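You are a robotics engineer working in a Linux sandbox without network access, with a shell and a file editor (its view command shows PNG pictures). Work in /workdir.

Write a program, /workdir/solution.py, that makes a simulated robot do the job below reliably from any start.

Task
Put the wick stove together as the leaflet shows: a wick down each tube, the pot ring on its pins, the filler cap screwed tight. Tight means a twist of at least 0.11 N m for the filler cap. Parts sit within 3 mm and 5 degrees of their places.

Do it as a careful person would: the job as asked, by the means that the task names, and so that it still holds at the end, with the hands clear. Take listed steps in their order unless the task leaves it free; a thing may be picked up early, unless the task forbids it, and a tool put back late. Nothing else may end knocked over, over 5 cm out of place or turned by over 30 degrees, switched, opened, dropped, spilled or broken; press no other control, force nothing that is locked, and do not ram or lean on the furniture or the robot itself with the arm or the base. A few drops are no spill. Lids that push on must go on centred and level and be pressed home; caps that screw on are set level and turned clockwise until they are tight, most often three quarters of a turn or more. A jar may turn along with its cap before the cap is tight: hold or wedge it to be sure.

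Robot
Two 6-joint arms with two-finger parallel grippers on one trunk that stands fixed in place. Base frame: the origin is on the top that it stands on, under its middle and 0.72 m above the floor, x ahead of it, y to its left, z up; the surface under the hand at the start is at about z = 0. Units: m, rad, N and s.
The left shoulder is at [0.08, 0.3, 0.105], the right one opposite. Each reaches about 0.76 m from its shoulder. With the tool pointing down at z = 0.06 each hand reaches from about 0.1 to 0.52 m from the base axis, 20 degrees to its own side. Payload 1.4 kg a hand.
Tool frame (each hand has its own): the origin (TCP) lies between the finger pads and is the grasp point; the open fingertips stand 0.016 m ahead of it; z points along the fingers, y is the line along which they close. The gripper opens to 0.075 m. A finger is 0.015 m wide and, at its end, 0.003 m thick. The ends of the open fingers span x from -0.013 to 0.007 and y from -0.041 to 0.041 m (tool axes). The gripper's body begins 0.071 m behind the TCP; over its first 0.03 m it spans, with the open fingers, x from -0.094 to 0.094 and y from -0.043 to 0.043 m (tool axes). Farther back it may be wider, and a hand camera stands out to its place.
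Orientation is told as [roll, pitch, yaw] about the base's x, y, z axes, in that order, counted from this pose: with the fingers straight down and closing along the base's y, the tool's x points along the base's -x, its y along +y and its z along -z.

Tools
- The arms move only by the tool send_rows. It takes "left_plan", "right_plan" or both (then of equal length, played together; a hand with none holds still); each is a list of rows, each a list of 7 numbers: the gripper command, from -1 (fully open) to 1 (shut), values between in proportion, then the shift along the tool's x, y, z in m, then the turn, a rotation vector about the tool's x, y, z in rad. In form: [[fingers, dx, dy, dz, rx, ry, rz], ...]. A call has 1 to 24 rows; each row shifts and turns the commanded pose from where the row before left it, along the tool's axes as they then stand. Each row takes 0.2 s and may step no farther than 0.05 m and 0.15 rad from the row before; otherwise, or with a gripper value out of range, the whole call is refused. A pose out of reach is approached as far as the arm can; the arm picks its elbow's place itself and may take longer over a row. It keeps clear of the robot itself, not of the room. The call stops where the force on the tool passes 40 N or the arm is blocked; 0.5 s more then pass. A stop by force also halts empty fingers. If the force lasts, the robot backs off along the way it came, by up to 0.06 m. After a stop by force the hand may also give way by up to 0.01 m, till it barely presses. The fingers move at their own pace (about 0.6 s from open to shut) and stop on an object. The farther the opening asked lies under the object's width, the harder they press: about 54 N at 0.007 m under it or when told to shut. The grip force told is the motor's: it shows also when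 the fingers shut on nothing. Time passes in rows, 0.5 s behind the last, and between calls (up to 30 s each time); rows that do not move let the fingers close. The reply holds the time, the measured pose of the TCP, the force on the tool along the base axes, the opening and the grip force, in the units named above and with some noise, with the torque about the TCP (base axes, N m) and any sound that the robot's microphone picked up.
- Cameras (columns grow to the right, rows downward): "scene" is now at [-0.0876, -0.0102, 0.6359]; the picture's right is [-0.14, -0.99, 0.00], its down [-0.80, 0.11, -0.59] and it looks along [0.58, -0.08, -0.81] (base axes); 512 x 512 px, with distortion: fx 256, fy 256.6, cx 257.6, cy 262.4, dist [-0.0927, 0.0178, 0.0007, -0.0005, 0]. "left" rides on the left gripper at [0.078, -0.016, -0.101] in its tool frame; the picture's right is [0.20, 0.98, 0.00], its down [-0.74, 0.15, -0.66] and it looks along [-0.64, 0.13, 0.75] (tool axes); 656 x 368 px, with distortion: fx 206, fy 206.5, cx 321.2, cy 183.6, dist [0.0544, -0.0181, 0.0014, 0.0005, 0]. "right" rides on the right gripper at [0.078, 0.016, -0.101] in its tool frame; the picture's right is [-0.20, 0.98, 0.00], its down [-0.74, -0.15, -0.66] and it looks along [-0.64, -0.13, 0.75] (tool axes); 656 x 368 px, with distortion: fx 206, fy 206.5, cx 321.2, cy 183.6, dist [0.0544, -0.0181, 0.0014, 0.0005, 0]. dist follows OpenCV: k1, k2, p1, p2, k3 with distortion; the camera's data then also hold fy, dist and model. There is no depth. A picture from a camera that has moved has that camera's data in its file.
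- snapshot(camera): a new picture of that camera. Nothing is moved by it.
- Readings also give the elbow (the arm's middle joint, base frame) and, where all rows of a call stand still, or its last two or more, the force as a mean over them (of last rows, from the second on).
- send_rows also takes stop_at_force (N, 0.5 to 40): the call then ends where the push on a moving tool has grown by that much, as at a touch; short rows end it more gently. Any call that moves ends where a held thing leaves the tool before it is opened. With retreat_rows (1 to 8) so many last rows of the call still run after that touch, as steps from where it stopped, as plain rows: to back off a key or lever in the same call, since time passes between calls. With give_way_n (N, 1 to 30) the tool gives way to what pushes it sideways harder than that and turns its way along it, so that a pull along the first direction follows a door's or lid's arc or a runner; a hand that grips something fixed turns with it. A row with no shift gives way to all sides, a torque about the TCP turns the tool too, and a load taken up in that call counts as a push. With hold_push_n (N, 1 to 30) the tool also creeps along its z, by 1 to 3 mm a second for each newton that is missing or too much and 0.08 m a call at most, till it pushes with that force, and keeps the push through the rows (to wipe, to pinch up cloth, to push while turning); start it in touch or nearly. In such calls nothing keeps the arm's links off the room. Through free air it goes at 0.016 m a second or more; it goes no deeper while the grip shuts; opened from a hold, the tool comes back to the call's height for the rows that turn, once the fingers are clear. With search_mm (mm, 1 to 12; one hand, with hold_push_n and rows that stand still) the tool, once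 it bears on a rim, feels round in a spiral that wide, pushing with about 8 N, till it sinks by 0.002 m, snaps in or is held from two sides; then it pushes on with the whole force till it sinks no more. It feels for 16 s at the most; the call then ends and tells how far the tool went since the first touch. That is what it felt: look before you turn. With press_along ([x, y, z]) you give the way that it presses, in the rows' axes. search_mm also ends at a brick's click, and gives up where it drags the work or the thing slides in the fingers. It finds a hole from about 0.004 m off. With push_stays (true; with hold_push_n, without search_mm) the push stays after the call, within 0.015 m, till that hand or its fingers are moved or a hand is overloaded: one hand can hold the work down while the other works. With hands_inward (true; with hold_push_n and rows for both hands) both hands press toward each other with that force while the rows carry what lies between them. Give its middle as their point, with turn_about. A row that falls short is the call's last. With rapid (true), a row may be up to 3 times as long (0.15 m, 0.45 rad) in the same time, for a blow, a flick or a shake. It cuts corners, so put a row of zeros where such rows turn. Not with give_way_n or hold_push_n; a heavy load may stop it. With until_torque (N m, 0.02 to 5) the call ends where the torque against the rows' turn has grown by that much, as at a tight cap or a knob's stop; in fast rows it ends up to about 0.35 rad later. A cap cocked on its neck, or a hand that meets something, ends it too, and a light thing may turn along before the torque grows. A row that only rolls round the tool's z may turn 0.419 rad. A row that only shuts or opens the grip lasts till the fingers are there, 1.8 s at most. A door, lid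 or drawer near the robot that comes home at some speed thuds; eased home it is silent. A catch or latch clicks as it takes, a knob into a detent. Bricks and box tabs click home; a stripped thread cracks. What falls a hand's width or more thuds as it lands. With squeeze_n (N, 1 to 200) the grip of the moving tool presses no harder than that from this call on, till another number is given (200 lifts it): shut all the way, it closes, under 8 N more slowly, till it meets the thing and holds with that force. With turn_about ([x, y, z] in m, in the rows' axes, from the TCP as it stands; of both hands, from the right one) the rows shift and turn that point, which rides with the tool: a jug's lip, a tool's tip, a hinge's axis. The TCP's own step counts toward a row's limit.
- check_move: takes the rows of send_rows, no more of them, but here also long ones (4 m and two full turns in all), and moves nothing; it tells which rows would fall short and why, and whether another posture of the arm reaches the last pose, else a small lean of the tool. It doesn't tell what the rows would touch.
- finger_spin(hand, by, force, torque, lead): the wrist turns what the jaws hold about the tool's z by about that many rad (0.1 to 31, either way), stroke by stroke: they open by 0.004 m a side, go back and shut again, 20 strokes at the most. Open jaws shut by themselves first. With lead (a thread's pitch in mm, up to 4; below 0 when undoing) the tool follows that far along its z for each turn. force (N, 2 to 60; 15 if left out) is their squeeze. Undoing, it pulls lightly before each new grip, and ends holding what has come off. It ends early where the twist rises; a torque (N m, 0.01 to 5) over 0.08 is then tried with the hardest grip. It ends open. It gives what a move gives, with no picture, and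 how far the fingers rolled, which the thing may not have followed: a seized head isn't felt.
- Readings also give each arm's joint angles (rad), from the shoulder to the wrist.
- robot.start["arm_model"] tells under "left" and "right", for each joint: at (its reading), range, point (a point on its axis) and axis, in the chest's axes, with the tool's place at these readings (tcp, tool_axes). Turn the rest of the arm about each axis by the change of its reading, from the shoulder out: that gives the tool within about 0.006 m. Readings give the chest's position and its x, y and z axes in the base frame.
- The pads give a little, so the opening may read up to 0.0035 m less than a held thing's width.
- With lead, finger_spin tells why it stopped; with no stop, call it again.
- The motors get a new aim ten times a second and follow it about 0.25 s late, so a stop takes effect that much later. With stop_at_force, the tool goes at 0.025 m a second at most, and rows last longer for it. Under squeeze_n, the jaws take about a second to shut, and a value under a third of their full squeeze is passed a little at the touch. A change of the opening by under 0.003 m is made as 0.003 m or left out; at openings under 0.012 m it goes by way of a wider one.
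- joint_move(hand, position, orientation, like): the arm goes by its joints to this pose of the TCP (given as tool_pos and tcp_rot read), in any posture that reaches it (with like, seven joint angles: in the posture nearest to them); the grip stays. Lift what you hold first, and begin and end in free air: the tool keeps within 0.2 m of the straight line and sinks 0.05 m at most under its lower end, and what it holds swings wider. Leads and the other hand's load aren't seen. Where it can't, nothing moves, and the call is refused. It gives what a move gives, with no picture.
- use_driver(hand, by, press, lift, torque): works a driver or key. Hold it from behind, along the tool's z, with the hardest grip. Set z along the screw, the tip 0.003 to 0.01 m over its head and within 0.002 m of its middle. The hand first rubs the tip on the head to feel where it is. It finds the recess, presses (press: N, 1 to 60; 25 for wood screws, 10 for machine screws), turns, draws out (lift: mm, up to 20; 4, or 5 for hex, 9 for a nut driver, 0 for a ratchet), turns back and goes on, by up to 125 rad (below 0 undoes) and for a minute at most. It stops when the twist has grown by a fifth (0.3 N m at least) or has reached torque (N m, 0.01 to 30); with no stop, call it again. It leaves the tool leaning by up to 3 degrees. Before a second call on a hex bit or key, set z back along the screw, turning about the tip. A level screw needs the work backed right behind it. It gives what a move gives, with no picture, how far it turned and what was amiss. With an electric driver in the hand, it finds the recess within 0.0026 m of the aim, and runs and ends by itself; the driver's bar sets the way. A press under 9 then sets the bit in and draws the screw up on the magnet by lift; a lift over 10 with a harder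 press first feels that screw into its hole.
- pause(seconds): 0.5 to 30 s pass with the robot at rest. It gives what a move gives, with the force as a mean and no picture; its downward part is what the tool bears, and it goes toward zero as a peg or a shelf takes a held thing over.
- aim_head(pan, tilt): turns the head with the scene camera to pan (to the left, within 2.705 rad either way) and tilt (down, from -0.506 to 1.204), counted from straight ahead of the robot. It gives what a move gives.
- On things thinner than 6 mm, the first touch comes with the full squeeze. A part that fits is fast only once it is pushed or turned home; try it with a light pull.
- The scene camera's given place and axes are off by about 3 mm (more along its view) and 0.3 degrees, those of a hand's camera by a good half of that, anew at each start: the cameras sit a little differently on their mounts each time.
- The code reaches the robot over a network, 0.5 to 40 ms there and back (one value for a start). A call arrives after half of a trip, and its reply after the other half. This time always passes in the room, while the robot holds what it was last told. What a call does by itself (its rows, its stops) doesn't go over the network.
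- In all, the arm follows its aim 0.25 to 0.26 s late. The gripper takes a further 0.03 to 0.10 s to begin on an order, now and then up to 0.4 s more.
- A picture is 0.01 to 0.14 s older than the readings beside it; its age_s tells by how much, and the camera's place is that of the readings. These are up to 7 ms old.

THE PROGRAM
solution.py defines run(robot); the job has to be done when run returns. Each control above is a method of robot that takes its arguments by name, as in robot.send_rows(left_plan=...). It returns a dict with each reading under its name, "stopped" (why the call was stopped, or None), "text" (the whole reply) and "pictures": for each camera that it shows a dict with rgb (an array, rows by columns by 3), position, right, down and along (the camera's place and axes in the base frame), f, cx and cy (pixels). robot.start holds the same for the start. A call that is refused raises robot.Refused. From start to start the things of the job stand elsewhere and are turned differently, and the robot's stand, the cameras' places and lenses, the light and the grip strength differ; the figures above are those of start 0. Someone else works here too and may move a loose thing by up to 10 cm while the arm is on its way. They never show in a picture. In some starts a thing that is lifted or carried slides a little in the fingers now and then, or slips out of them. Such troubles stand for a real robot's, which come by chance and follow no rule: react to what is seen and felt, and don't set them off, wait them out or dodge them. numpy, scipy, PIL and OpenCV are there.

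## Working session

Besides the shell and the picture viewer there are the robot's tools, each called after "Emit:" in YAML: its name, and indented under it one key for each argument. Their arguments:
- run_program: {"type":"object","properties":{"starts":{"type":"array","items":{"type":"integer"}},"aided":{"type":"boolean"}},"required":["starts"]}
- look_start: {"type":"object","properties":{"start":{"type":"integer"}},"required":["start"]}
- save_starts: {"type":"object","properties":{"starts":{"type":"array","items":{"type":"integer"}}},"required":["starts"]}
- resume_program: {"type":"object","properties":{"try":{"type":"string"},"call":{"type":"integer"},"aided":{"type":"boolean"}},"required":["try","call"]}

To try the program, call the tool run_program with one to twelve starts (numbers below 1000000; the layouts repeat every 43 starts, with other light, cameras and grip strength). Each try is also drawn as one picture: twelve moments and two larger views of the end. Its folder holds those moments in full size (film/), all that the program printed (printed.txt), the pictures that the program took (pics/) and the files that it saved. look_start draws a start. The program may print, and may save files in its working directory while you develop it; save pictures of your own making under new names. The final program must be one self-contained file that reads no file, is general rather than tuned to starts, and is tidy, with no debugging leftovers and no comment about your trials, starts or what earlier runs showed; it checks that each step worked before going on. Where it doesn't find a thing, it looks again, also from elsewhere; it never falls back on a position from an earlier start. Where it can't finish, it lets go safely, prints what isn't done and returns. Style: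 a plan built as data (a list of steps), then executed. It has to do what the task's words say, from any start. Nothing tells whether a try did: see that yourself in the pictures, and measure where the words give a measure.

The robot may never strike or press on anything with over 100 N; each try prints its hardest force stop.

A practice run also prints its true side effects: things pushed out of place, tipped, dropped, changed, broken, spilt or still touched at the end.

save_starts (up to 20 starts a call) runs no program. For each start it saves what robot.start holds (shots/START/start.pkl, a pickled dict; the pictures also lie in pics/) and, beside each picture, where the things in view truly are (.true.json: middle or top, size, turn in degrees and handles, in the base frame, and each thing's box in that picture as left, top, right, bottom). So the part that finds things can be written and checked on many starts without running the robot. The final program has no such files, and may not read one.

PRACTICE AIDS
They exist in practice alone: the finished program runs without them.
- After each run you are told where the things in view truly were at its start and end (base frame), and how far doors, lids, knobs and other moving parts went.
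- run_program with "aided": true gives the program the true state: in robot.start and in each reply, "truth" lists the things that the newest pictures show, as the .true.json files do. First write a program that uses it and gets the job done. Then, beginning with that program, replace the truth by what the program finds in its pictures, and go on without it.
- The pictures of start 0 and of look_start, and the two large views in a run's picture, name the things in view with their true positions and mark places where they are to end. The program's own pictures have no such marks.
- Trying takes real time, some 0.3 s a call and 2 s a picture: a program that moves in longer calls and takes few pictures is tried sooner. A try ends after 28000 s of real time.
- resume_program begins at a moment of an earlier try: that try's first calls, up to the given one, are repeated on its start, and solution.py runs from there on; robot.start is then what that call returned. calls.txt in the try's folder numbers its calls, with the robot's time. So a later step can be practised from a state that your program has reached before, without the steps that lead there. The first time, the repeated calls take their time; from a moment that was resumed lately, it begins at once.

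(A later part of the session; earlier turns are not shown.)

```bash
cd /workdir && ls -la . src dev && wc -l src/*.py && cat src/a_geometry.py src/b_shapes.py
```

```text
.:
total 56
drwxr-xr-x  9 agent agent  4096 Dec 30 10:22 .
drwxr-xr-x 22 root  root   4096 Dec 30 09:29 ..
drwxr-xr-x  2 agent agent  4096 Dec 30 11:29 dev
drwxr-xr-x  2 agent agent  4096 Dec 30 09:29 pics
drwxr-xr-x 10 agent agent  4096 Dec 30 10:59 runs
drwxr-xr-x 48 agent agent  4096 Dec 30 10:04 shots
-rw-r--r--  1 agent agent 13371 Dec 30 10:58 solution.py
drwxr-xr-x  2 agent agent  4096 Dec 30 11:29 src
drwxr-xr-x  3 agent agent  4096 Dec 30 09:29 start0
-rw-r--r--  1 agent agent   710 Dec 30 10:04 tab.py
drwxr-xr-x  2 agent agent  4096 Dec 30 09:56 view

dev:
total 228
drwxr-xr-x 2 agent agent   4096 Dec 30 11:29 .
drwxr-xr-x 9 agent agent   4096 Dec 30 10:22 ..
-rw-r--r-- 1 agent agent   3564 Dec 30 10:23 ba.pkl
-rw-r--r-- 1 agent agent   6033 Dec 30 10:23 ba.py
-rw-r--r-- 1 agent agent   3474 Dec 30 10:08 base0.py
-rw-r--r-- 1 agent agent   2621 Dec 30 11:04 cal1.py
-rw-r--r-- 1 agent agent   1856 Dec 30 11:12 cal2.py
-rw-r--r-- 1 agent agent   2159 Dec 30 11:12 cal3.py
-rw-r--r-- 1 agent agent   2470 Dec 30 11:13 cal4.py
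-rw-r--r-- 1 agent agent   5779 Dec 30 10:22 core0.py
-rw-r--r-- 1 agent agent   2128 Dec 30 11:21 dims.py
-rw-r--r-- 1 agent agent   2064 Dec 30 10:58 exp.py
-rw-r--r-- 1 agent agent   3047 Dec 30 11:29 fake.py
-rw-r--r-- 1 agent agent 131769 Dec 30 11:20 keep6.pkl
-rw-r--r-- 1 agent agent    638 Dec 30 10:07 kin0.py
-rw-r--r-- 1 agent agent   1260 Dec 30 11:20 lib.py
-rw-r--r-- 1 agent agent    784 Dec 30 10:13 ml.py
-rw-r--r-- 1 agent agent    700 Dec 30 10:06 mont.py
-rw-r--r-- 1 agent agent   1986 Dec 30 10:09 survey.py
-rw-r--r-- 1 agent agent    607 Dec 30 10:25 t.py
-rw-r--r-- 1 agent agent   2613 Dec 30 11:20 t1.py
-rw-r--r-- 1 agent agent   2835 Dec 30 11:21 t2.py
-rw-r--r-- 1 agent agent   2750 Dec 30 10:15 vis0.py

src:
total 88
drwxr-xr-x 2 agent agent 4096 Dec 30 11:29 .
drwxr-xr-x 9 agent agent 4096 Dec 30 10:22 ..
-rw-r--r-- 1 agent agent 2891 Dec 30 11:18 a_geometry.py
-rw-r--r-- 1 agent agent 8013 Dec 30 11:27 b_shapes.py
-rw-r--r-- 1 agent agent 4665 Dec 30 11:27 c_things.py
-rw-r--r-- 1 agent agent 5311 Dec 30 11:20 d_arm.py
-rw-r--r-- 1 agent agent 7948 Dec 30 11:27 e_vision.py
-rw-r--r-- 1 agent agent 3722 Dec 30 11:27 f_belief.py
-rw-r--r-- 1 agent agent 6525 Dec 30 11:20 g_hand.py
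-rw-r--r-- 1 agent agent 3843 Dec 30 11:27 h_bench.py
-rw-r--r-- 1 agent agent 8341 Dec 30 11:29 i_planning.py
-rw-r--r-- 1 agent agent 1106 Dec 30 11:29 j_finding.py
-rw-r--r-- 1 agent agent 6622 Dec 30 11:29 k_skills.py
-rw-r--r-- 1 agent agent  790 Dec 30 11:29 l_plan.py
  111 src/a_geometry.py
  149 src/b_shapes.py
   74 src/c_things.py
  113 src/d_arm.py
  141 src/e_vision.py
   95 src/f_belief.py
  138 src/g_hand.py
   76 src/h_bench.py
  171 src/i_planning.py
   25 src/j_finding.py
  141 src/k_skills.py
   17 src/l_plan.py
 1251 total
from collections import namedtuple
from functools import cached_property

import cv2
import numpy as np
from scipy.linalg import block_diag
from scipy.spatial.transform import Rotation

# ======================================================================================
# Geometry. A pose is a 4 x 4 matrix; lengths are in m, angles in rad.
# ======================================================================================

UP = np.array([0.0, 0.0, 1.0])
DEG = np.pi / 180
RANDOM = np.random.default_rng(0)


def rot(vector):
    return cv2.Rodrigues(np.asarray(vector, float))[0]


def rot_vector(matrix):
    return Rotation.from_matrix(matrix).as_rotvec()


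def rot_x(angle):
    return rot([angle, 0, 0])


def rot_y(angle):
    return rot([0, angle, 0])


def rot_z(angle):
    return rot([0, 0, angle])


def pose_of(axes=None, place=(0, 0, 0)):
    pose = np.eye(4)
    if axes is not None:
        pose[:3, :3] = axes
    pose[:3, 3] = place
    return pose


def inverse(pose):
    return pose_of(pose[:3, :3].T, -pose[:3, :3].T @ pose[:3, 3])


def carry(pose, points):
    return np.asarray(points, float) @ pose[:3, :3].T + pose[:3, 3]


def shifted(pose, by):
    return pose_of(pose[:3, :3], pose[:3, 3] + by)


def turned(pose, vector, about=None):
    """The pose turned by a rotation vector (outer axes) about a point, or its own origin."""
    about = pose[:3, 3] if about is None else np.asarray(about, float)
    turn = rot(vector)
    return pose_of(turn @ pose[:3, :3], about + turn @ (pose[:3, 3] - about))


def nudged(pose, step, about=None):
    """The pose shifted by step[:3] and turned by step[3:6], in the outer axes."""
    return shifted(turned(pose, step[3:6], about), step[:3])


def gap(start, end):
    """The step that nudges one pose onto another."""
    return np.r_[end[:3, 3] - start[:3, 3], rot_vector(end[:3, :3] @ start[:3, :3].T)]


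def lever(offset):
    """Takes a small step about one point to the same step about a point that far from it."""
    matrix = np.eye(6)
    matrix[:3, 3:] = np.cross(np.eye(3), offset).T
    return matrix


def length(vector):
    return float(np.linalg.norm(vector))


def unit(vectors):
    vectors = np.asarray(vectors, float)
    return vectors / np.maximum(np.linalg.norm(vectors, axis=-1, keepdims=True), 1e-12)


def heading(angle):
    angle = np.asarray(angle, float)
    return np.stack([np.cos(angle), np.sin(angle), np.zeros_like(angle)], -1)


def wrapped(angle, period=2 * np.pi):
    return (angle + period / 2) % period - period / 2


def swing(start, end):
    """The shortest rotation vector that takes one direction to another."""
    axis = np.cross(start, end)
    return unit(axis) * np.arctan2(length(axis), np.dot(start, end))


def tilt_of(pose):
    return float(np.arccos(np.clip(pose[2, 2], -1, 1)))


def yaw_of(pose):
    return float(np.arctan2(pose[1, 0], pose[0, 0]))
# ======================================================================================
# Shapes. Everything is made of tubes and boxes, which give both the edges that a camera
# should see and the room that the arms have to leave.
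# ======================================================================================

# How the inside of an edge looks against what lies beside it.
NONE, DARK, TEAL, RED, BRASS, HOLE, PALE, GREY, WOOD, ANY = range(-1, 9)
TOP, BOTTOM, BOTH, NEITHER = (1,), (-1,), (1, -1), ()

Solid = namedtuple("Solid", "pose half radius outline face ends")
Edges = namedtuple("Edges", "points along outward looks")


def tube(inner, outer, low, high, outline=NONE, face=NONE, ends=BOTH, at=(0, 0)):
    radius = (inner + outer) / 2 if inner else 0.0
    return Solid(pose_of(None, [at[0], at[1], (low + high) / 2]),
                 (outer - radius, outer, (high - low) / 2), radius, outline, face, ends)


def box(xs, ys, zs, outline=NONE, face=NONE, ends=BOTH, axes=np.eye(3)):
    low, high = np.array([xs, ys, zs], float).T
    return Solid(pose_of(axes, axes @ (low + high) / 2), (high - low) / 2, np.nan, outline, face, ends)


class Solids:
    """Tubes and boxes in one frame, laid out for tests on many points at once."""

    def __init__(self, placed):
        pairs = [(pose @ solid.pose, solid) for pose, solids in placed for solid in solids]
        poses = np.array([pose for pose, _ in pairs])
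        self.axes = poses[:, :3, :3].transpose(1, 2, 0).reshape(3, -1)
        self.origin = np.einsum("mji,mj->im", poses[:, :3, :3], poses[:, :3, 3]).ravel()
        self.half = np.array([solid.half for _, solid in pairs]).T
        self.radius = np.array([solid.radius for _, solid in pairs])
        self.round = ~np.isnan(self.radius)

    def local(self, points):
        return np.split(points @ self.axes - self.origin, 3, axis=-1)

    def distance(self, points):
        x, y, z = self.local(points)
        dx = np.abs(np.where(self.round, np.sqrt(x * x + y * y) - self.radius, x)) - self.half[0]
        dy = np.where(self.round, -1.0, np.abs(y) - self.half[1])
        dz = np.abs(z) - self.half[2]
        outside = np.sqrt(np.maximum(dx, 0) ** 2 + np.maximum(dy, 0) ** 2 + np.maximum(dz, 0) ** 2)
        return (outside + np.minimum(np.maximum(np.maximum(dx, dy), dz), 0)).min(axis=1)

    def entry(self, eye, points, slack=0.0007):
        """The share of the way from the eye to each point at which a solid is met; inf if none is."""
        start = self.local(eye)
        way = [np.where(np.abs(end - begin) < 1e-9, 1e-9, end - begin) for begin, end in zip(start, self.local(points))]
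        near, far = 0.0, 1.0
        for begin, step, half in zip(start, way, (np.where(self.round, self.half[1], self.half[0]), *self.half[1:])):
            middle, reach = -begin / step, (half - slack) / np.abs(step)
            near, far = np.maximum(near, middle - reach), np.minimum(far, middle + reach)
        square = way[0] ** 2 + way[1] ** 2
        middle = -(start[0] * way[0] + start[1] * way[1]) / square
        miss = start[0] ** 2 + start[1] ** 2 - middle ** 2 * square
        outer = np.where(self.round, self.half[1] - slack, 9.0)
        bore = np.where(self.radius > 0, self.radius - self.half[0] + slack, 0.0)
        outer, bore = (np.sqrt(np.maximum(radius ** 2 - miss, 0) / square) for radius in (outer, bore))
        near, far = np.maximum(near, middle - outer), np.minimum(far, middle + outer)
        near = np.where(np.abs(near - middle) < bore, middle + bore, near)
        return np.where(near < far, near, np.inf).min(axis=1)


def balls_hide(balls, eye, points):
    way, to_ball = points - eye, balls[:, :3] - eye
    square = (way ** 2).sum(axis=1)[:, None]
    dot = way @ to_ball.T
    share = np.clip(dot / square, 0, 1)
    return ((to_ball ** 2).sum(axis=1) - 2 * share * dot + share ** 2 * square < balls[:, 3] ** 2).any(axis=1)


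def spaced(span, spacing, least=1):
    count = max(least, round(span / spacing))
    return (np.arange(count) + 0.5) * span / count, span / count


def walls_of(solid):
    """A tube's walls: their radius, and 1 for the outer one or -1 for the inner one."""
    return [(solid.half[1], 1)] + ([(solid.radius - solid.half[0], -1)] if solid.radius else [])


def borders_of(solid, spacing):
    """Runs of points where two faces meet: points, steps along, both normals, the first face's look."""
    half = np.array(solid.half)
    if np.isnan(solid.radius):
        x, y, z = np.eye(3)
        for wall, run in ((x, y), (y, -x), (-x, -y), (-y, x)):
            for first, way, face in [(end * z, run, solid.face) for end in solid.ends] + [(run, z, NONE)]:
                places, step = spaced(2 * np.abs(way) @ half, spacing)
                yield (first + wall - way) * half + places[:, None] * way, step * way, first, wall, face
        return
    for radius, side in walls_of(solid):
        places, step = spaced(2 * np.pi * radius, spacing, 10)
        out = heading(places / radius)
        for end in solid.ends:
            yield radius * out + end * half[2] * UP, step * np.cross(UP, out), end * UP, side * out, solid.face


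class Shape:
    """A rigid thing's form. Its z is its upright axis; folds tells how often it repeats about it."""

    def __init__(self, solids, folds=0, spacing=0.004):
        self.solids, self.folds = solids, folds
        self.body = Solids([(np.eye(4), solids)])
        borders, flanks = [], []
        for solid in solids:
            if solid.outline == NONE and solid.face == NONE:
                continue
            for points, *vectors, face in borders_of(solid, spacing):
                vectors = [np.broadcast_to(solid.pose[:3, :3] @ np.transpose(v), (3, len(points))).T if np.ndim(v) > 1
                           else np.broadcast_to(solid.pose[:3, :3] @ v, points.shape) for v in vectors]
                borders.append(np.c_[(carry(solid.pose, points), *vectors, np.tile([face, solid.outline], (len(points), 1)))])
            if not np.isnan(solid.radius):
                places, step = spaced(2 * solid.half[2], spacing)
                flanks += [(*(solid.pose[:3, 3] + (z - solid.half[2]) * UP), solid.half[1], side, step, solid.outline)
                           for z in places for side in (1, -1)]
        self.borders, self.flanks = np.vstack(borders), np.array(flanks).reshape(-1, 7)

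    @cached_property
    def hull(self):
        """Points on the edges of all its solids."""
        return np.vstack([carry(solid.pose, run[0]) for solid in self.solids
                          for run in borders_of(solid._replace(ends=BOTH), 0.014)])

    @cached_property
    def middle(self):
        return np.array([0, 0, (self.hull[:, 2].min() + self.hull[:, 2].max()) / 2])

    @cached_property
    def size(self):
        return np.linalg.norm(self.hull - self.middle, axis=1).max()

    def edges(self, pose, eye):
        """The edges that face an eye, with the shape at a pose; some may be hidden."""
        eye = carry(inverse(pose), eye)
        points, along, first, second, (face, outline) = *np.split(self.borders[:, :12], 4, axis=1), self.borders[:, 12:].T
        sees_first, sees_second = (((eye - points) * normal).sum(axis=1) > 0 for normal in (first, second))
        looks = np.where(sees_first & (face != NONE), face, np.where(sees_first != sees_second, outline, NONE))
        centres, (radius, side, step, flank_looks) = self.flanks[:, :3], self.flanks[:, 3:].T
        dx, dy = (eye - centres)[:, :2].T
        out = heading(np.arctan2(dy, dx) + side * np.arccos(np.minimum(radius / np.hypot(dx, dy), 1)))
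        looks = np.r_[looks, np.where(np.hypot(dx, dy) > radius, flank_looks, NONE)].astype(int)
        seen = looks != NONE
        return Edges(carry(pose, np.r_[points, centres + radius[:, None] * out][seen]),
                     np.r_[along, step[:, None] * UP][seen] @ pose[:3, :3].T,
                     np.r_[np.where(sees_first[:, None], second, first), out][seen] @ pose[:3, :3].T, looks[seen])
```

```bash
cd /workdir && cat src/c_things.py src/d_arm.py
```

```text
# ======================================================================================
# The things of the job, each in its own frame with the origin under its middle.
# ======================================================================================

PLATE_TOP, PIN_SHOULDER, NECK_TOP = 0.091, 0.1796, 0.069
TUBE_PLACES = 0.0387 * heading(np.arange(30, 360, 60) * DEG)
POST_BEARINGS = np.array([90, -30, -150]) * DEG
POST_PLACES = 0.09 * heading(POST_BEARINGS)
NECK_PLACE = np.array([0.0, -0.1277, 0.0])

STOVE = Shape([tube(0, 0.102, 0.002, 0.046, TEAL),
               tube(0, 0.045, 0.046, 0.085),
               tube(0, 0.0706, 0.085, PLATE_TOP, GREY),
               tube(0, 0.0242, 0.09, 0.0984, face=ANY, ends=TOP),
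               tube(0.0535, 0.0615, 0.09, 0.097),
               box((-0.012, 0.012), (-0.125, -0.1), (0.02, 0.046)),
               tube(0, 0.0145, 0.025, 0.061, TEAL, ends=NEITHER, at=NECK_PLACE),
               tube(0.0065, 0.0102, 0.061, NECK_TOP, BRASS, BRASS, TOP, NECK_PLACE)]
              + [tube(0, 0.0066, 0.089, PLATE_TOP, face=HOLE, ends=TOP, at=place) for place in TUBE_PLACES]
              + [tube(0, 0.0059, 0.046, PIN_SHOULDER, DARK, ends=TOP, at=place) for place in POST_PLACES]
              + [tube(0, 0.003, PIN_SHOULDER + 0.003, 0.191, ANY, ends=NEITHER, at=place) for place in POST_PLACES], folds=1)

# The board's origin is the middle of its top. The table, the walls and the leaflet go with it.
BOARD_TOP, BOARD_HALF, BLOCK_TOP = 0.015, np.array([0.165, 0.44]), 0.028
STOVE_ON_BOARD = np.array([-0.045, 0.01, 0.0])
WICK_HOLES = np.array([(x, y, 0.0) for x in (-0.06, -0.02, 0.02) for y in (0.225, 0.185)])
BOARD = Shape([box((-0.165, 0.165), (-0.44, 0.44), (-BOARD_TOP, 0), face=WOOD, ends=TOP),
               box((-0.08, 0.04), (0.165, 0.245), (0, BLOCK_TOP), DARK, ends=TOP)]
              + [box((x - 0.006, x + 0.006), (-0.386, -0.226), (0, 0.012)) for x in (0.015, 0.105)]
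              + [box((-0.43, 0.37), (-0.5, 0.46), (-0.08, -BOARD_TOP))], folds=1, spacing=0.008)
SURROUNDINGS = [box((0.375, 0.6), (-0.7, 0.9), (-0.1, 1.0)),
                box((-0.6, 0.6), (-0.7, -0.505), (-0.1, 1.0)),
                box((0.138, 0.19), (-0.49, -0.015), (0.07, 0.43), axes=rot_y(36 * DEG))]
ROBOT_STAND = [tube(0, 0.05, 0, 0.7)] + [solid for y in (0.3, -0.3) for solid in (
    tube(0, 0.045, 0, 0.065, at=(0.06, y)), box((0.02, 0.1), (y - 0.1, y + 0.1), (0, 0.012)))]

WICK = Shape([tube(0, 0.0039, 0, 0.058, PALE, PALE)], spacing=0.002)
INNER_SLEEVE = Shape([tube(0.0267, 0.0293, 0, 0.0754, GREY, PALE)])
OUTER_SLEEVE = Shape([tube(0.048, 0.0508, 0, 0.0802, GREY, PALE)])
SHIELD = Shape([tube(0.0639, 0.0671, 0, 0.055, NONE, PALE)])
SPREADER = Shape([tube(0, 0.0257, 0, 0.0055, BRASS, ends=BOTTOM),
                  tube(0, 0.031, 0.0055, 0.0092, BRASS),
                  tube(0, 0.0085, 0.0092, 0.0247, ANY, ends=TOP)], spacing=0.003)
CAP = Shape([tube(0, 0.0149, 0, 0.017, RED)], spacing=0.002)
POT_RING = Shape([tube(0.068, 0.082, 0, 0.007, DARK)]
                 + [tube(0.0045, 0.0097, 0, 0.007, DARK, at=place) for place in POST_PLACES]
                 + [box((0.0264, 0.0797), (-0.0026, 0.0026), (0.007, 0.0238), DARK, axes=rot_z(bearing))
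                    for bearing in POST_BEARINGS], folds=3)

# A grip closes along the part's y on a point, which lies `ahead` of the TCP toward the fingertips.
# The hand may lean by any of the leans; spin turns the whole grip about the part's axis.
Grip = namedtuple("Grip", "point width opening leans ahead spin cost", defaults=(0.008, 0.0, 0.0))
FROM_ABOVE = np.arange(-20, 61, 10) * DEG
ALL_ROUND = np.r_[FROM_ABOVE, np.arange(80, 330, 20) * DEG]


def wall_grips(shape):
    wall = shape.solids[0]
    return [Grip((0, side * wall.radius, 2 * wall.half[2] - 0.011), 2 * wall.half[0], 0.018, FROM_ABOVE, 0.004)
            for side in (1, -1)]


# A kind of part: how it looks, how it is gripped and with what force.
Kind = namedtuple("Kind", "shape grips squeeze")
KINDS = {
    "wick": Kind(WICK, [Grip((0, 0, 0.052), 0.0078, 0.02, ALL_ROUND)], 20),
    "inner sleeve": Kind(INNER_SLEEVE, [Grip((0, 0, 0.062), 0.0586, 0.075, ALL_ROUND)], 25),
    "flame spreader": Kind(SPREADER, [Grip((0, 0, 0.02), 0.018, 0.034, FROM_ABOVE, 0.011)], 30),
    "wind shield": Kind(SHIELD, wall_grips(SHIELD), 50),
    "outer sleeve": Kind(OUTER_SLEEVE, wall_grips(OUTER_SLEEVE), 50),
    "pot ring": Kind(POT_RING, [Grip((side * 0.04, 0, 0.015), 0.0052, 0.02, FROM_ABOVE, 0.004, spin)
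                                for side, spin in ((1, np.pi / 2), (-1, -np.pi / 2))], 50),
    "filler cap": Kind(CAP, [Grip((0, 0, 0.011), 0.03, 0.046, ALL_ROUND, 0.011)], 30),
}
# ======================================================================================
# The arms: kinematics and the room that they take up.
# ======================================================================================

SIDES = {"left": 1.0, "right": -1.0}
TOOL_DOWN = np.diag([-1.0, 1.0, -1.0])
JOINT_RANGE = np.array([[-2.583, 3.019], [-1.536, 2.059], [0.035, 3.054],
                        [-1.536, 1.536], [0.035, 3.107], [-2.059, 2.059]])
UPPER_ARM, FOREARM, WRIST_DROP = 0.264, np.array([0.245, 0.0, 0.06]), 0.074
TCP_FROM_WRIST = np.array([0.044, 0.0, 0.1663])
FULL_OPENING = 0.075


def arm_foot(side):
    return np.array([0.06, 0.3 * SIDES[side], 0.105])


def tool_axes(yaw, lean, roll=0.0):
    """Fingers leaning from straight down toward the heading yaw, rolled about their length."""
    return rot_z(yaw) @ rot_y(-lean) @ rot_z(roll) @ TOOL_DOWN


def links(side, joints):
    """The shoulder, elbow, forearm end and wrist, the six joints' axes, and the tool's pose."""
    sign = SIDES[side]
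    plane = rot_z(-sign * joints[0])
    shoulder = arm_foot(side) + 0.02 * plane[:, 0]
    elbow = shoulder + plane @ rot_y(joints[1]) @ (UPPER_ARM * UP)
    end = elbow + plane @ rot_y(joints[1] + joints[2] - np.pi / 2) @ FOREARM
    pitched = plane @ rot_y(joints[1] + joints[2] + joints[3] - np.pi)
    wrist = end - WRIST_DROP * pitched[:, 2]
    axes = pitched @ rot_x(sign * (joints[4] - np.pi / 2)) @ rot_z(sign * joints[5]) @ TOOL_DOWN
    joint_axes = np.array([-sign * UP, plane[:, 1], plane[:, 1], plane[:, 1],
                           sign * pitched[:, 0], -sign * axes[:, 2]])
    return np.array([shoulder, elbow, end, wrist]), joint_axes, pose_of(axes, wrist + axes @ TCP_FROM_WRIST)


def tool_at(side, joints):
    return links(side, joints)[2]


def joints_for(side, tool):
    """The joint angles that give a tool pose, or None where it is out of reach."""
    sign = SIDES[side]
    wrist = tool[:3, 3] - tool[:3, :3] @ TCP_FROM_WRIST - arm_foot(side)
    bearing = np.arctan2(wrist[1], wrist[0])
    rest = rot_z(-bearing) @ tool[:3, :3] @ TOOL_DOWN
    pitch = np.arctan2(rest[0, 2], rest[2, 2])
    out = np.hypot(wrist[0], wrist[1]) - 0.02 + WRIST_DROP * np.sin(pitch)
    up = wrist[2] + WRIST_DROP * np.cos(pitch)
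    span = np.hypot(out, up)
    cosine = (UPPER_ARM ** 2 + span ** 2 - FOREARM @ FOREARM) / (2 * UPPER_ARM * span)
    if abs(cosine) > 1:
        return None
    shoulder = np.arctan2(out, up) - np.arccos(cosine)
    rise = np.arctan2(up - UPPER_ARM * np.cos(shoulder), out - UPPER_ARM * np.sin(shoulder))
    elbow = np.arctan2(FOREARM[2], FOREARM[0]) - rise - shoulder + np.pi / 2
    return np.array([-sign * bearing, shoulder, elbow, pitch - shoulder - elbow + np.pi,
                     np.pi / 2 - sign * np.arcsin(np.clip(rest[1, 2], -1, 1)),
                     sign * np.arctan2(rest[1, 0], rest[1, 1])])


def joint_room(joints):
    """How far the nearest joint is from its end; below zero if it is past it."""
    return float(min((joints - JOINT_RANGE[:, 0]).min(), (JOINT_RANGE[:, 1] - joints).min()))


def finger_section(z):
    """A finger's span in the tool's x, and its thickness, at a place along the tool's z."""
    back = np.interp(z, [-0.07, -0.06, 0.012, 0.019], [-0.088, -0.07, -0.012, -0.005])
    front = np.interp(z, [-0.07, 0.012, 0.019], [0.009, 0.007, 0.004])
    return back, front, np.interp(z, [-0.052, -0.01, 0.019], [0.025, 0.007, 0.003])


def _finger_balls():
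    balls = []
    for z in (0.0165, 0.012, 0.006, 0.0, -0.007, -0.014, -0.022, -0.031, -0.042, -0.056):
        back, front, thick = finger_section(z)
        count = int(np.ceil((front - back - thick) / max(0.005, 0.7 * thick))) + 1
        balls += [(x, thick / 2, z, thick / 2) for x in np.linspace(back + thick / 2, front - thick / 2, count)]
    return np.array(balls)


def _palm_balls(side):
    balls = [(x, y, -0.08, 0.013) for x in np.linspace(-0.083, -0.003, 5) for y in (-0.032, -0.011, 0.011, 0.032)]
    balls += [(-0.044, 0, z, 0.035) for z in (-0.115, -0.14, -0.165, -0.19)]
    camera = np.array([0.086, -0.018 * SIDES[side], -0.11])
    balls += [(*(camera + share * (np.array([-0.012, 0, -0.125]) - camera)), 0.008) for share in (0.25, 0.4, 0.55, 0.7, 0.85)]
    return np.array(balls + [(*camera, 0.02)])


FINGER_BALLS = _finger_balls()
PALM_BALLS = {side: _palm_balls(side) for side in SIDES}


def hand_balls(side, opening):
    """Balls (x, y, z, radius) that fill the fingers and the gripper's body, in the tool frame."""
    finger = FINGER_BALLS + [0, opening / 2, 0, 0]
    return np.vstack([finger, finger * [1, -1, 1, 1], PALM_BALLS[side]])


def carry_balls(pose, balls):
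    return np.c_[carry(pose, balls[:, :3]), balls[:, 3]]


def link_balls(side, joints):
    """Balls along the upper arm, and along the forearm and wrist."""
    (shoulder, elbow, end, wrist), joint_axes, _ = links(side, joints)
    share = np.linspace(0, 1, 7)[:, None]
    upper = np.c_[shoulder + share * (elbow - shoulder), [0.05, 0.04, 0.036, 0.036, 0.038, 0.045, 0.052]]
    knee = elbow + 0.06 * unit(np.cross(end - elbow, joint_axes[1]))
    fore = np.c_[knee + share * (end - knee), [0.05, 0.04, 0.034, 0.032, 0.032, 0.036, 0.042]]
    return upper, np.vstack([fore, np.r_[wrist + 0.055 * SIDES[side] * joint_axes[4], 0.038]])
```

```bash
cd /workdir && cat src/e_vision.py src/f_belief.py
```

```text
# ======================================================================================
# Vision: laying a shape's edges onto those in a picture.
# ======================================================================================

Trace = namedtuple("Trace", "pixels normals looks weights slopes")
Match = namedtuple("Match", "pose pull firmness score extent evidence")
CHANCE_SCORE = 0.3


def likeness(rgb):
    """One value for each look. Their differences don't depend on the light's strength or colour."""
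    r, g, b = np.moveaxis(np.log(np.maximum(rgb, 0) + 8), -1, 0)
    return np.stack([-np.maximum(np.maximum(r, g), b), (g + b) / 2 - r, r - g, g - b, -b, b,
                     -2 * np.abs(r - b), r + g - b, (r + g + b) / 3], -1)


def contrast(inner, outer, looks):
    return np.where(looks == ANY, np.abs(inner - outer), inner - outer)


class Picture:
    def __init__(self, shot):
        axes = Rotation.from_matrix(np.c_[shot["right"], shot["down"], shot["along"]]).as_matrix()
        self.told = pose_of(axes, shot["position"])
        self.rgb = cv2.GaussianBlur(np.asarray(shot["rgb"], np.float32), (0, 0), 0.6)
        self.focal, self.centre = np.array([shot["f"], shot["fy"]]), np.array([shot["cx"], shot["cy"]])
        self.bend = shot["dist"]
        self.maps = {}

    def pixels(self, camera, points):
        """Where points show; NaN for those that lie outside the picture."""
        seen = carry(inverse(camera), points)
        x, y = np.moveaxis(seen[..., :2] / np.maximum(seen[..., 2:], 1e-6), -1, 0)
        k1, k2, p1, p2, _ = self.bend
        r2 = x * x + y * y
        scale = 1 + k1 * r2 + k2 * r2 * r2
        pixels = self.centre + self.focal * np.stack([x * scale + 2 * p1 * x * y + p2 * (r2 + 2 * x * x),
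                                                      y * scale + 2 * p2 * x * y + p1 * (r2 + 2 * y * y)], -1)
        inside = (r2 < 3.6) & (pixels > 3).all(axis=-1) & (pixels < np.array(self.rgb.shape[1::-1]) - 4).all(axis=-1)
        return np.where(inside[..., None], pixels, np.nan)

    def trace(self, camera, shape, pose, hides=None):
        """A shape's visible edges, and how their pixels move with a small step of its pose."""
        edges = shape.edges(pose, camera[:3, 3])
        around = self.pixels(camera, edges.points[:, None] + 1e-4 * np.eye(4, 3, -1))
        seen = ~np.isnan(around).any(axis=(1, 2))
        seen[seen] = shape.body.entry(carry(inverse(pose), camera[:3, 3]), carry(inverse(pose), edges.points[seen])) > 1
        if hides:
            seen[seen] = ~hides(edges.points[seen])
        points, along, outward, looks = (column[seen] for column in edges)
        pixels, slopes = around[seen, 0], (around[seen, 1:] - around[seen, :1]).transpose(0, 2, 1) / 1e-4
        along, outward = (np.einsum("nij,nj->ni", slopes, vectors) for vectors in (along, outward))
        normals = unit(along[:, ::-1] * [1, -1])
        normals *= np.where((normals * outward).sum(axis=1) < 0, -1, 1)[:, None]
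        slopes = np.concatenate([slopes, np.cross((points - pose[:3, 3])[:, None], slopes)], axis=2)
        return Trace(pixels, normals, looks, np.minimum(np.linalg.norm(along, axis=1) / 3, 1), slopes)

    def agreement(self, trace, moves, blur):
        """For each set of moves of a trace's pixels, how much edge of the right look lies under it."""
        if blur not in self.maps:
            self.maps[blur] = likeness(cv2.GaussianBlur(self.rgb, (0, 0), 0.6 * blur))
        height, width = self.rgb.shape[:2]
        sides = []
        for side in (-blur, blur):
            spots = (trace.pixels + side * trace.normals + 0.5 + moves).astype(np.int32)
            sides.append(self.maps[blur][spots[..., 1].clip(0, height - 1), spots[..., 0].clip(0, width - 1), trace.looks])
        return np.tanh(contrast(*sides, trace.looks) / 0.4) @ trace.weights

    def edges_across(self, trace, reach):
        """How far out along each normal the picture's edges lie, and how well they have the look."""
        steps = np.arange(-reach - 2.5, reach + 2.6, 0.5)
        profile = 0
        for aside in (-1, 0, 1):
            line = trace.pixels + aside * trace.normals[:, ::-1] * [1, -1]
            spots = (line[:, None] + steps[:, None] * trace.normals[:, None]).astype(np.float32)
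            profile = profile + cv2.remap(self.rgb, spots, None, cv2.INTER_CUBIC, borderMode=cv2.BORDER_REPLICATE) / 3
        rise = np.linalg.norm(profile[:, 5:-3] - profile[:, 3:-5], axis=-1)
        before, here, after = rise[:, :-2], rise[:, 1:-1], rise[:, 2:]
        offsets = steps[5:-5] + np.clip(0.25 * (before - after) / np.minimum(before - 2 * here + after, -1e-6), -1, 1)
        values = likeness(profile)[np.arange(len(profile)), :, trace.looks]
        clear = np.maximum(contrast(values[:, 2:-8], values[:, 8:-2], trace.looks[:, None]) - 0.03, 0)
        return offsets, ((here >= before) & (here > after)) * np.tanh(clear / 0.2) * np.tanh(here / 5)


def thinned(trace, count):
    keep = np.unique(np.linspace(0, len(trace.looks) - 1, count).astype(int))
    trace = Trace(*(column[keep] for column in trace))
    return trace._replace(weights=trace.weights / trace.weights.sum())


def likely_steps(picture, trace, spread):
    """The few steps, within a spread, after which the edges lie best; found by a narrowing random search."""
    values, vectors = np.linalg.eigh(spread)
    root = vectors * np.sqrt(np.maximum(values, 0))
    trace = thinned(trace, 90)
    slopes = (trace.slopes @ root).astype(np.float32)
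    sway = np.sqrt((slopes ** 2).sum(axis=1).mean(axis=0))
    if length(sway) < 1.5:
        return [np.zeros(6)]
    tries = RANDOM.normal(size=(int(np.clip(250 * length(sway), 600, 4000)), 6))
    for blur, keep in ((4, 80), (2.5, 40), (1.5, 20), (1.5, 20)):
        moves = (tries.astype(np.float32) @ slopes.reshape(-1, 6).T).reshape(len(tries), -1, 2)
        best = tries[np.argsort(0.004 * (tries ** 2).sum(axis=1) - picture.agreement(trace, moves, blur))[:keep]]
        tries = np.r_[best, np.repeat(best, 16, axis=0)
                      + RANDOM.normal(size=(16 * keep, 6)) * np.minimum(0.5 * blur / (sway + 1e-9), 0.5)]
    picked = [best[0]]
    for step in best:
        if len(picked) < 3 and all(length((step - other) * sway) > 3 for other in picked):
            picked.append(step)
    return [root @ step for step in picked]


def polish(picture, trace_at, pose, spread, step):
    """Draws the edges onto the picture's from a first step on, held by the spread about the pose."""
    for width in (3.0, 2.0, 1.4, 1.0, 0.9, 0.8):
        trace = trace_at(nudged(pose, step))
        if trace.weights.sum() < 3:
            return None
        offsets, strengths = picture.edges_across(trace, np.ceil(2 * width))
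        strengths = strengths * np.exp(-0.5 * (offsets / width) ** 2)
        offsets = offsets[np.arange(len(offsets)), strengths.argmax(axis=1)]
        weights = strengths.max(axis=1) * trace.weights
        slopes = np.einsum("ni,nij->nj", trace.normals, trace.slopes)
        firmness = (slopes.T * weights) @ slopes / 0.7 ** 2
        pull = np.linalg.solve(np.eye(6) + firmness @ spread, (slopes.T * weights) @ offsets / 0.7 ** 2 + firmness @ step)
        step = spread @ pull
    extent = trace.weights.sum()
    return Match(nudged(pose, step), pull, firmness, weights.sum() / extent, extent,
                 weights.sum() - CHANCE_SCORE * extent - 0.25 * pull @ step)


def fit(picture, camera, shape, pose, spread, hides):
    """The best match of a shape that is expected at a pose, with that covariance; None if out of sight."""
    def trace_at(where):
        return picture.trace(camera, shape, where, hides)

    trace = trace_at(pose)
    if trace.weights.sum() < 3:
        return None
    matches = [polish(picture, trace_at, pose, spread, step) for step in likely_steps(picture, trace, spread)]
    return max(filter(None, matches), default=None, key=lambda match: match.evidence)
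# ======================================================================================
# Belief. The arms and cameras aren't quite where they are read, so one Kalman filter
# learns their errors together with the poses of the things.
# ======================================================================================


def doubt(shift, turn, lift=None, spin=None):
    """Standard deviations of a pose: mm sideways, degrees of tilt, mm upward, degrees about z."""
    return np.r_[1e-3 * np.array([shift, shift, shift if lift is None else lift]),
                 DEG * np.array([turn, turn, turn if spin is None else spin])]


SIGHTING_NOISE = np.diag(doubt(0.2, 0.12) ** 2)


class Belief:
    def __init__(self):
        self.spread = np.zeros((0, 0))
        self.members = []

    def enrol(self, member, doubts):
        self.members.append(member)
        self.spread = block_diag(self.spread, np.diag(doubts ** 2))
        return slice(len(self.spread) - len(doubts), len(self.spread))

    def loosen(self, slot, doubts, keep=1.0):
        self.spread[slot] *= np.reshape(keep, (-1, 1))
        self.spread[:, slot] *= keep
        self.spread[slot, slot] += np.diag(doubts ** 2)

    def spread_of(self, slopes):
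        return slopes @ self.spread @ slopes.T + SIGHTING_NOISE

    def learn(self, slopes, match):
        gain = self.spread @ slopes.T
        change = gain @ match.pull
        self.spread -= gain @ np.linalg.solve(np.eye(6) + match.firmness @ self.spread_of(slopes), match.firmness) @ gain.T
        self.spread = (self.spread + self.spread.T) / 2
        for member in self.members:
            member.correct(change[member.slot])


class Body:
    """Something with an uncertain pose that rides on a parent, or on the robot's base."""

    def __init__(self, belief, parent, pose, doubts):
        self.belief, self.parent, self.pose = belief, parent, pose
        self.slot = belief.enrol(self, doubts)

    def parent_frame(self):
        return self.parent.frame() if self.parent else np.eye(4)

    def frame(self):
        return self.parent_frame() @ self.pose

    def sway(self, at):
        """How each error in the belief moves the body, as a step about a point."""
        slopes = self.parent.sway(at) if self.parent else np.zeros((6, len(self.belief.spread)))
        axes = self.parent_frame()[:3, :3]
        slopes[:, self.slot] += lever(at - self.frame()[:3, 3]) @ block_diag(axes, axes)
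        return slopes

    def correct(self, step):
        self.pose = nudged(self.pose, step)

    def loosen(self, doubts):
        self.belief.loosen(self.slot, doubts)

    def put(self, parent, frame, doubts):
        """Forgets what was known, and takes the body to be at a frame."""
        self.parent = parent
        self.pose = inverse(self.parent_frame()) @ frame
        self.belief.loosen(self.slot, doubts, keep=0.0)

    def ride(self, parent):
        """Changes the parent and keeps what is known."""
        frame = self.frame()
        slopes = self.sway(frame[:3, 3]) - parent.sway(frame[:3, 3])
        self.parent, self.pose = parent, inverse(parent.frame()) @ frame
        back = parent.frame()[:3, :3].T
        change = np.eye(len(self.belief.spread))
        change[self.slot] = block_diag(back, back) @ slopes
        self.belief.spread = change @ self.belief.spread @ change.T


class Thing(Body):
    def __init__(self, belief, name, shape, kind=None):
        super().__init__(belief, None, np.eye(4), doubt(0, 0))
        self.name, self.shape, self.kind, self.known = name, shape, kind, False

    def middle(self):
        return carry(self.frame(), self.shape.middle)

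    def hull(self):
        return carry(self.frame(), self.shape.hull)
```

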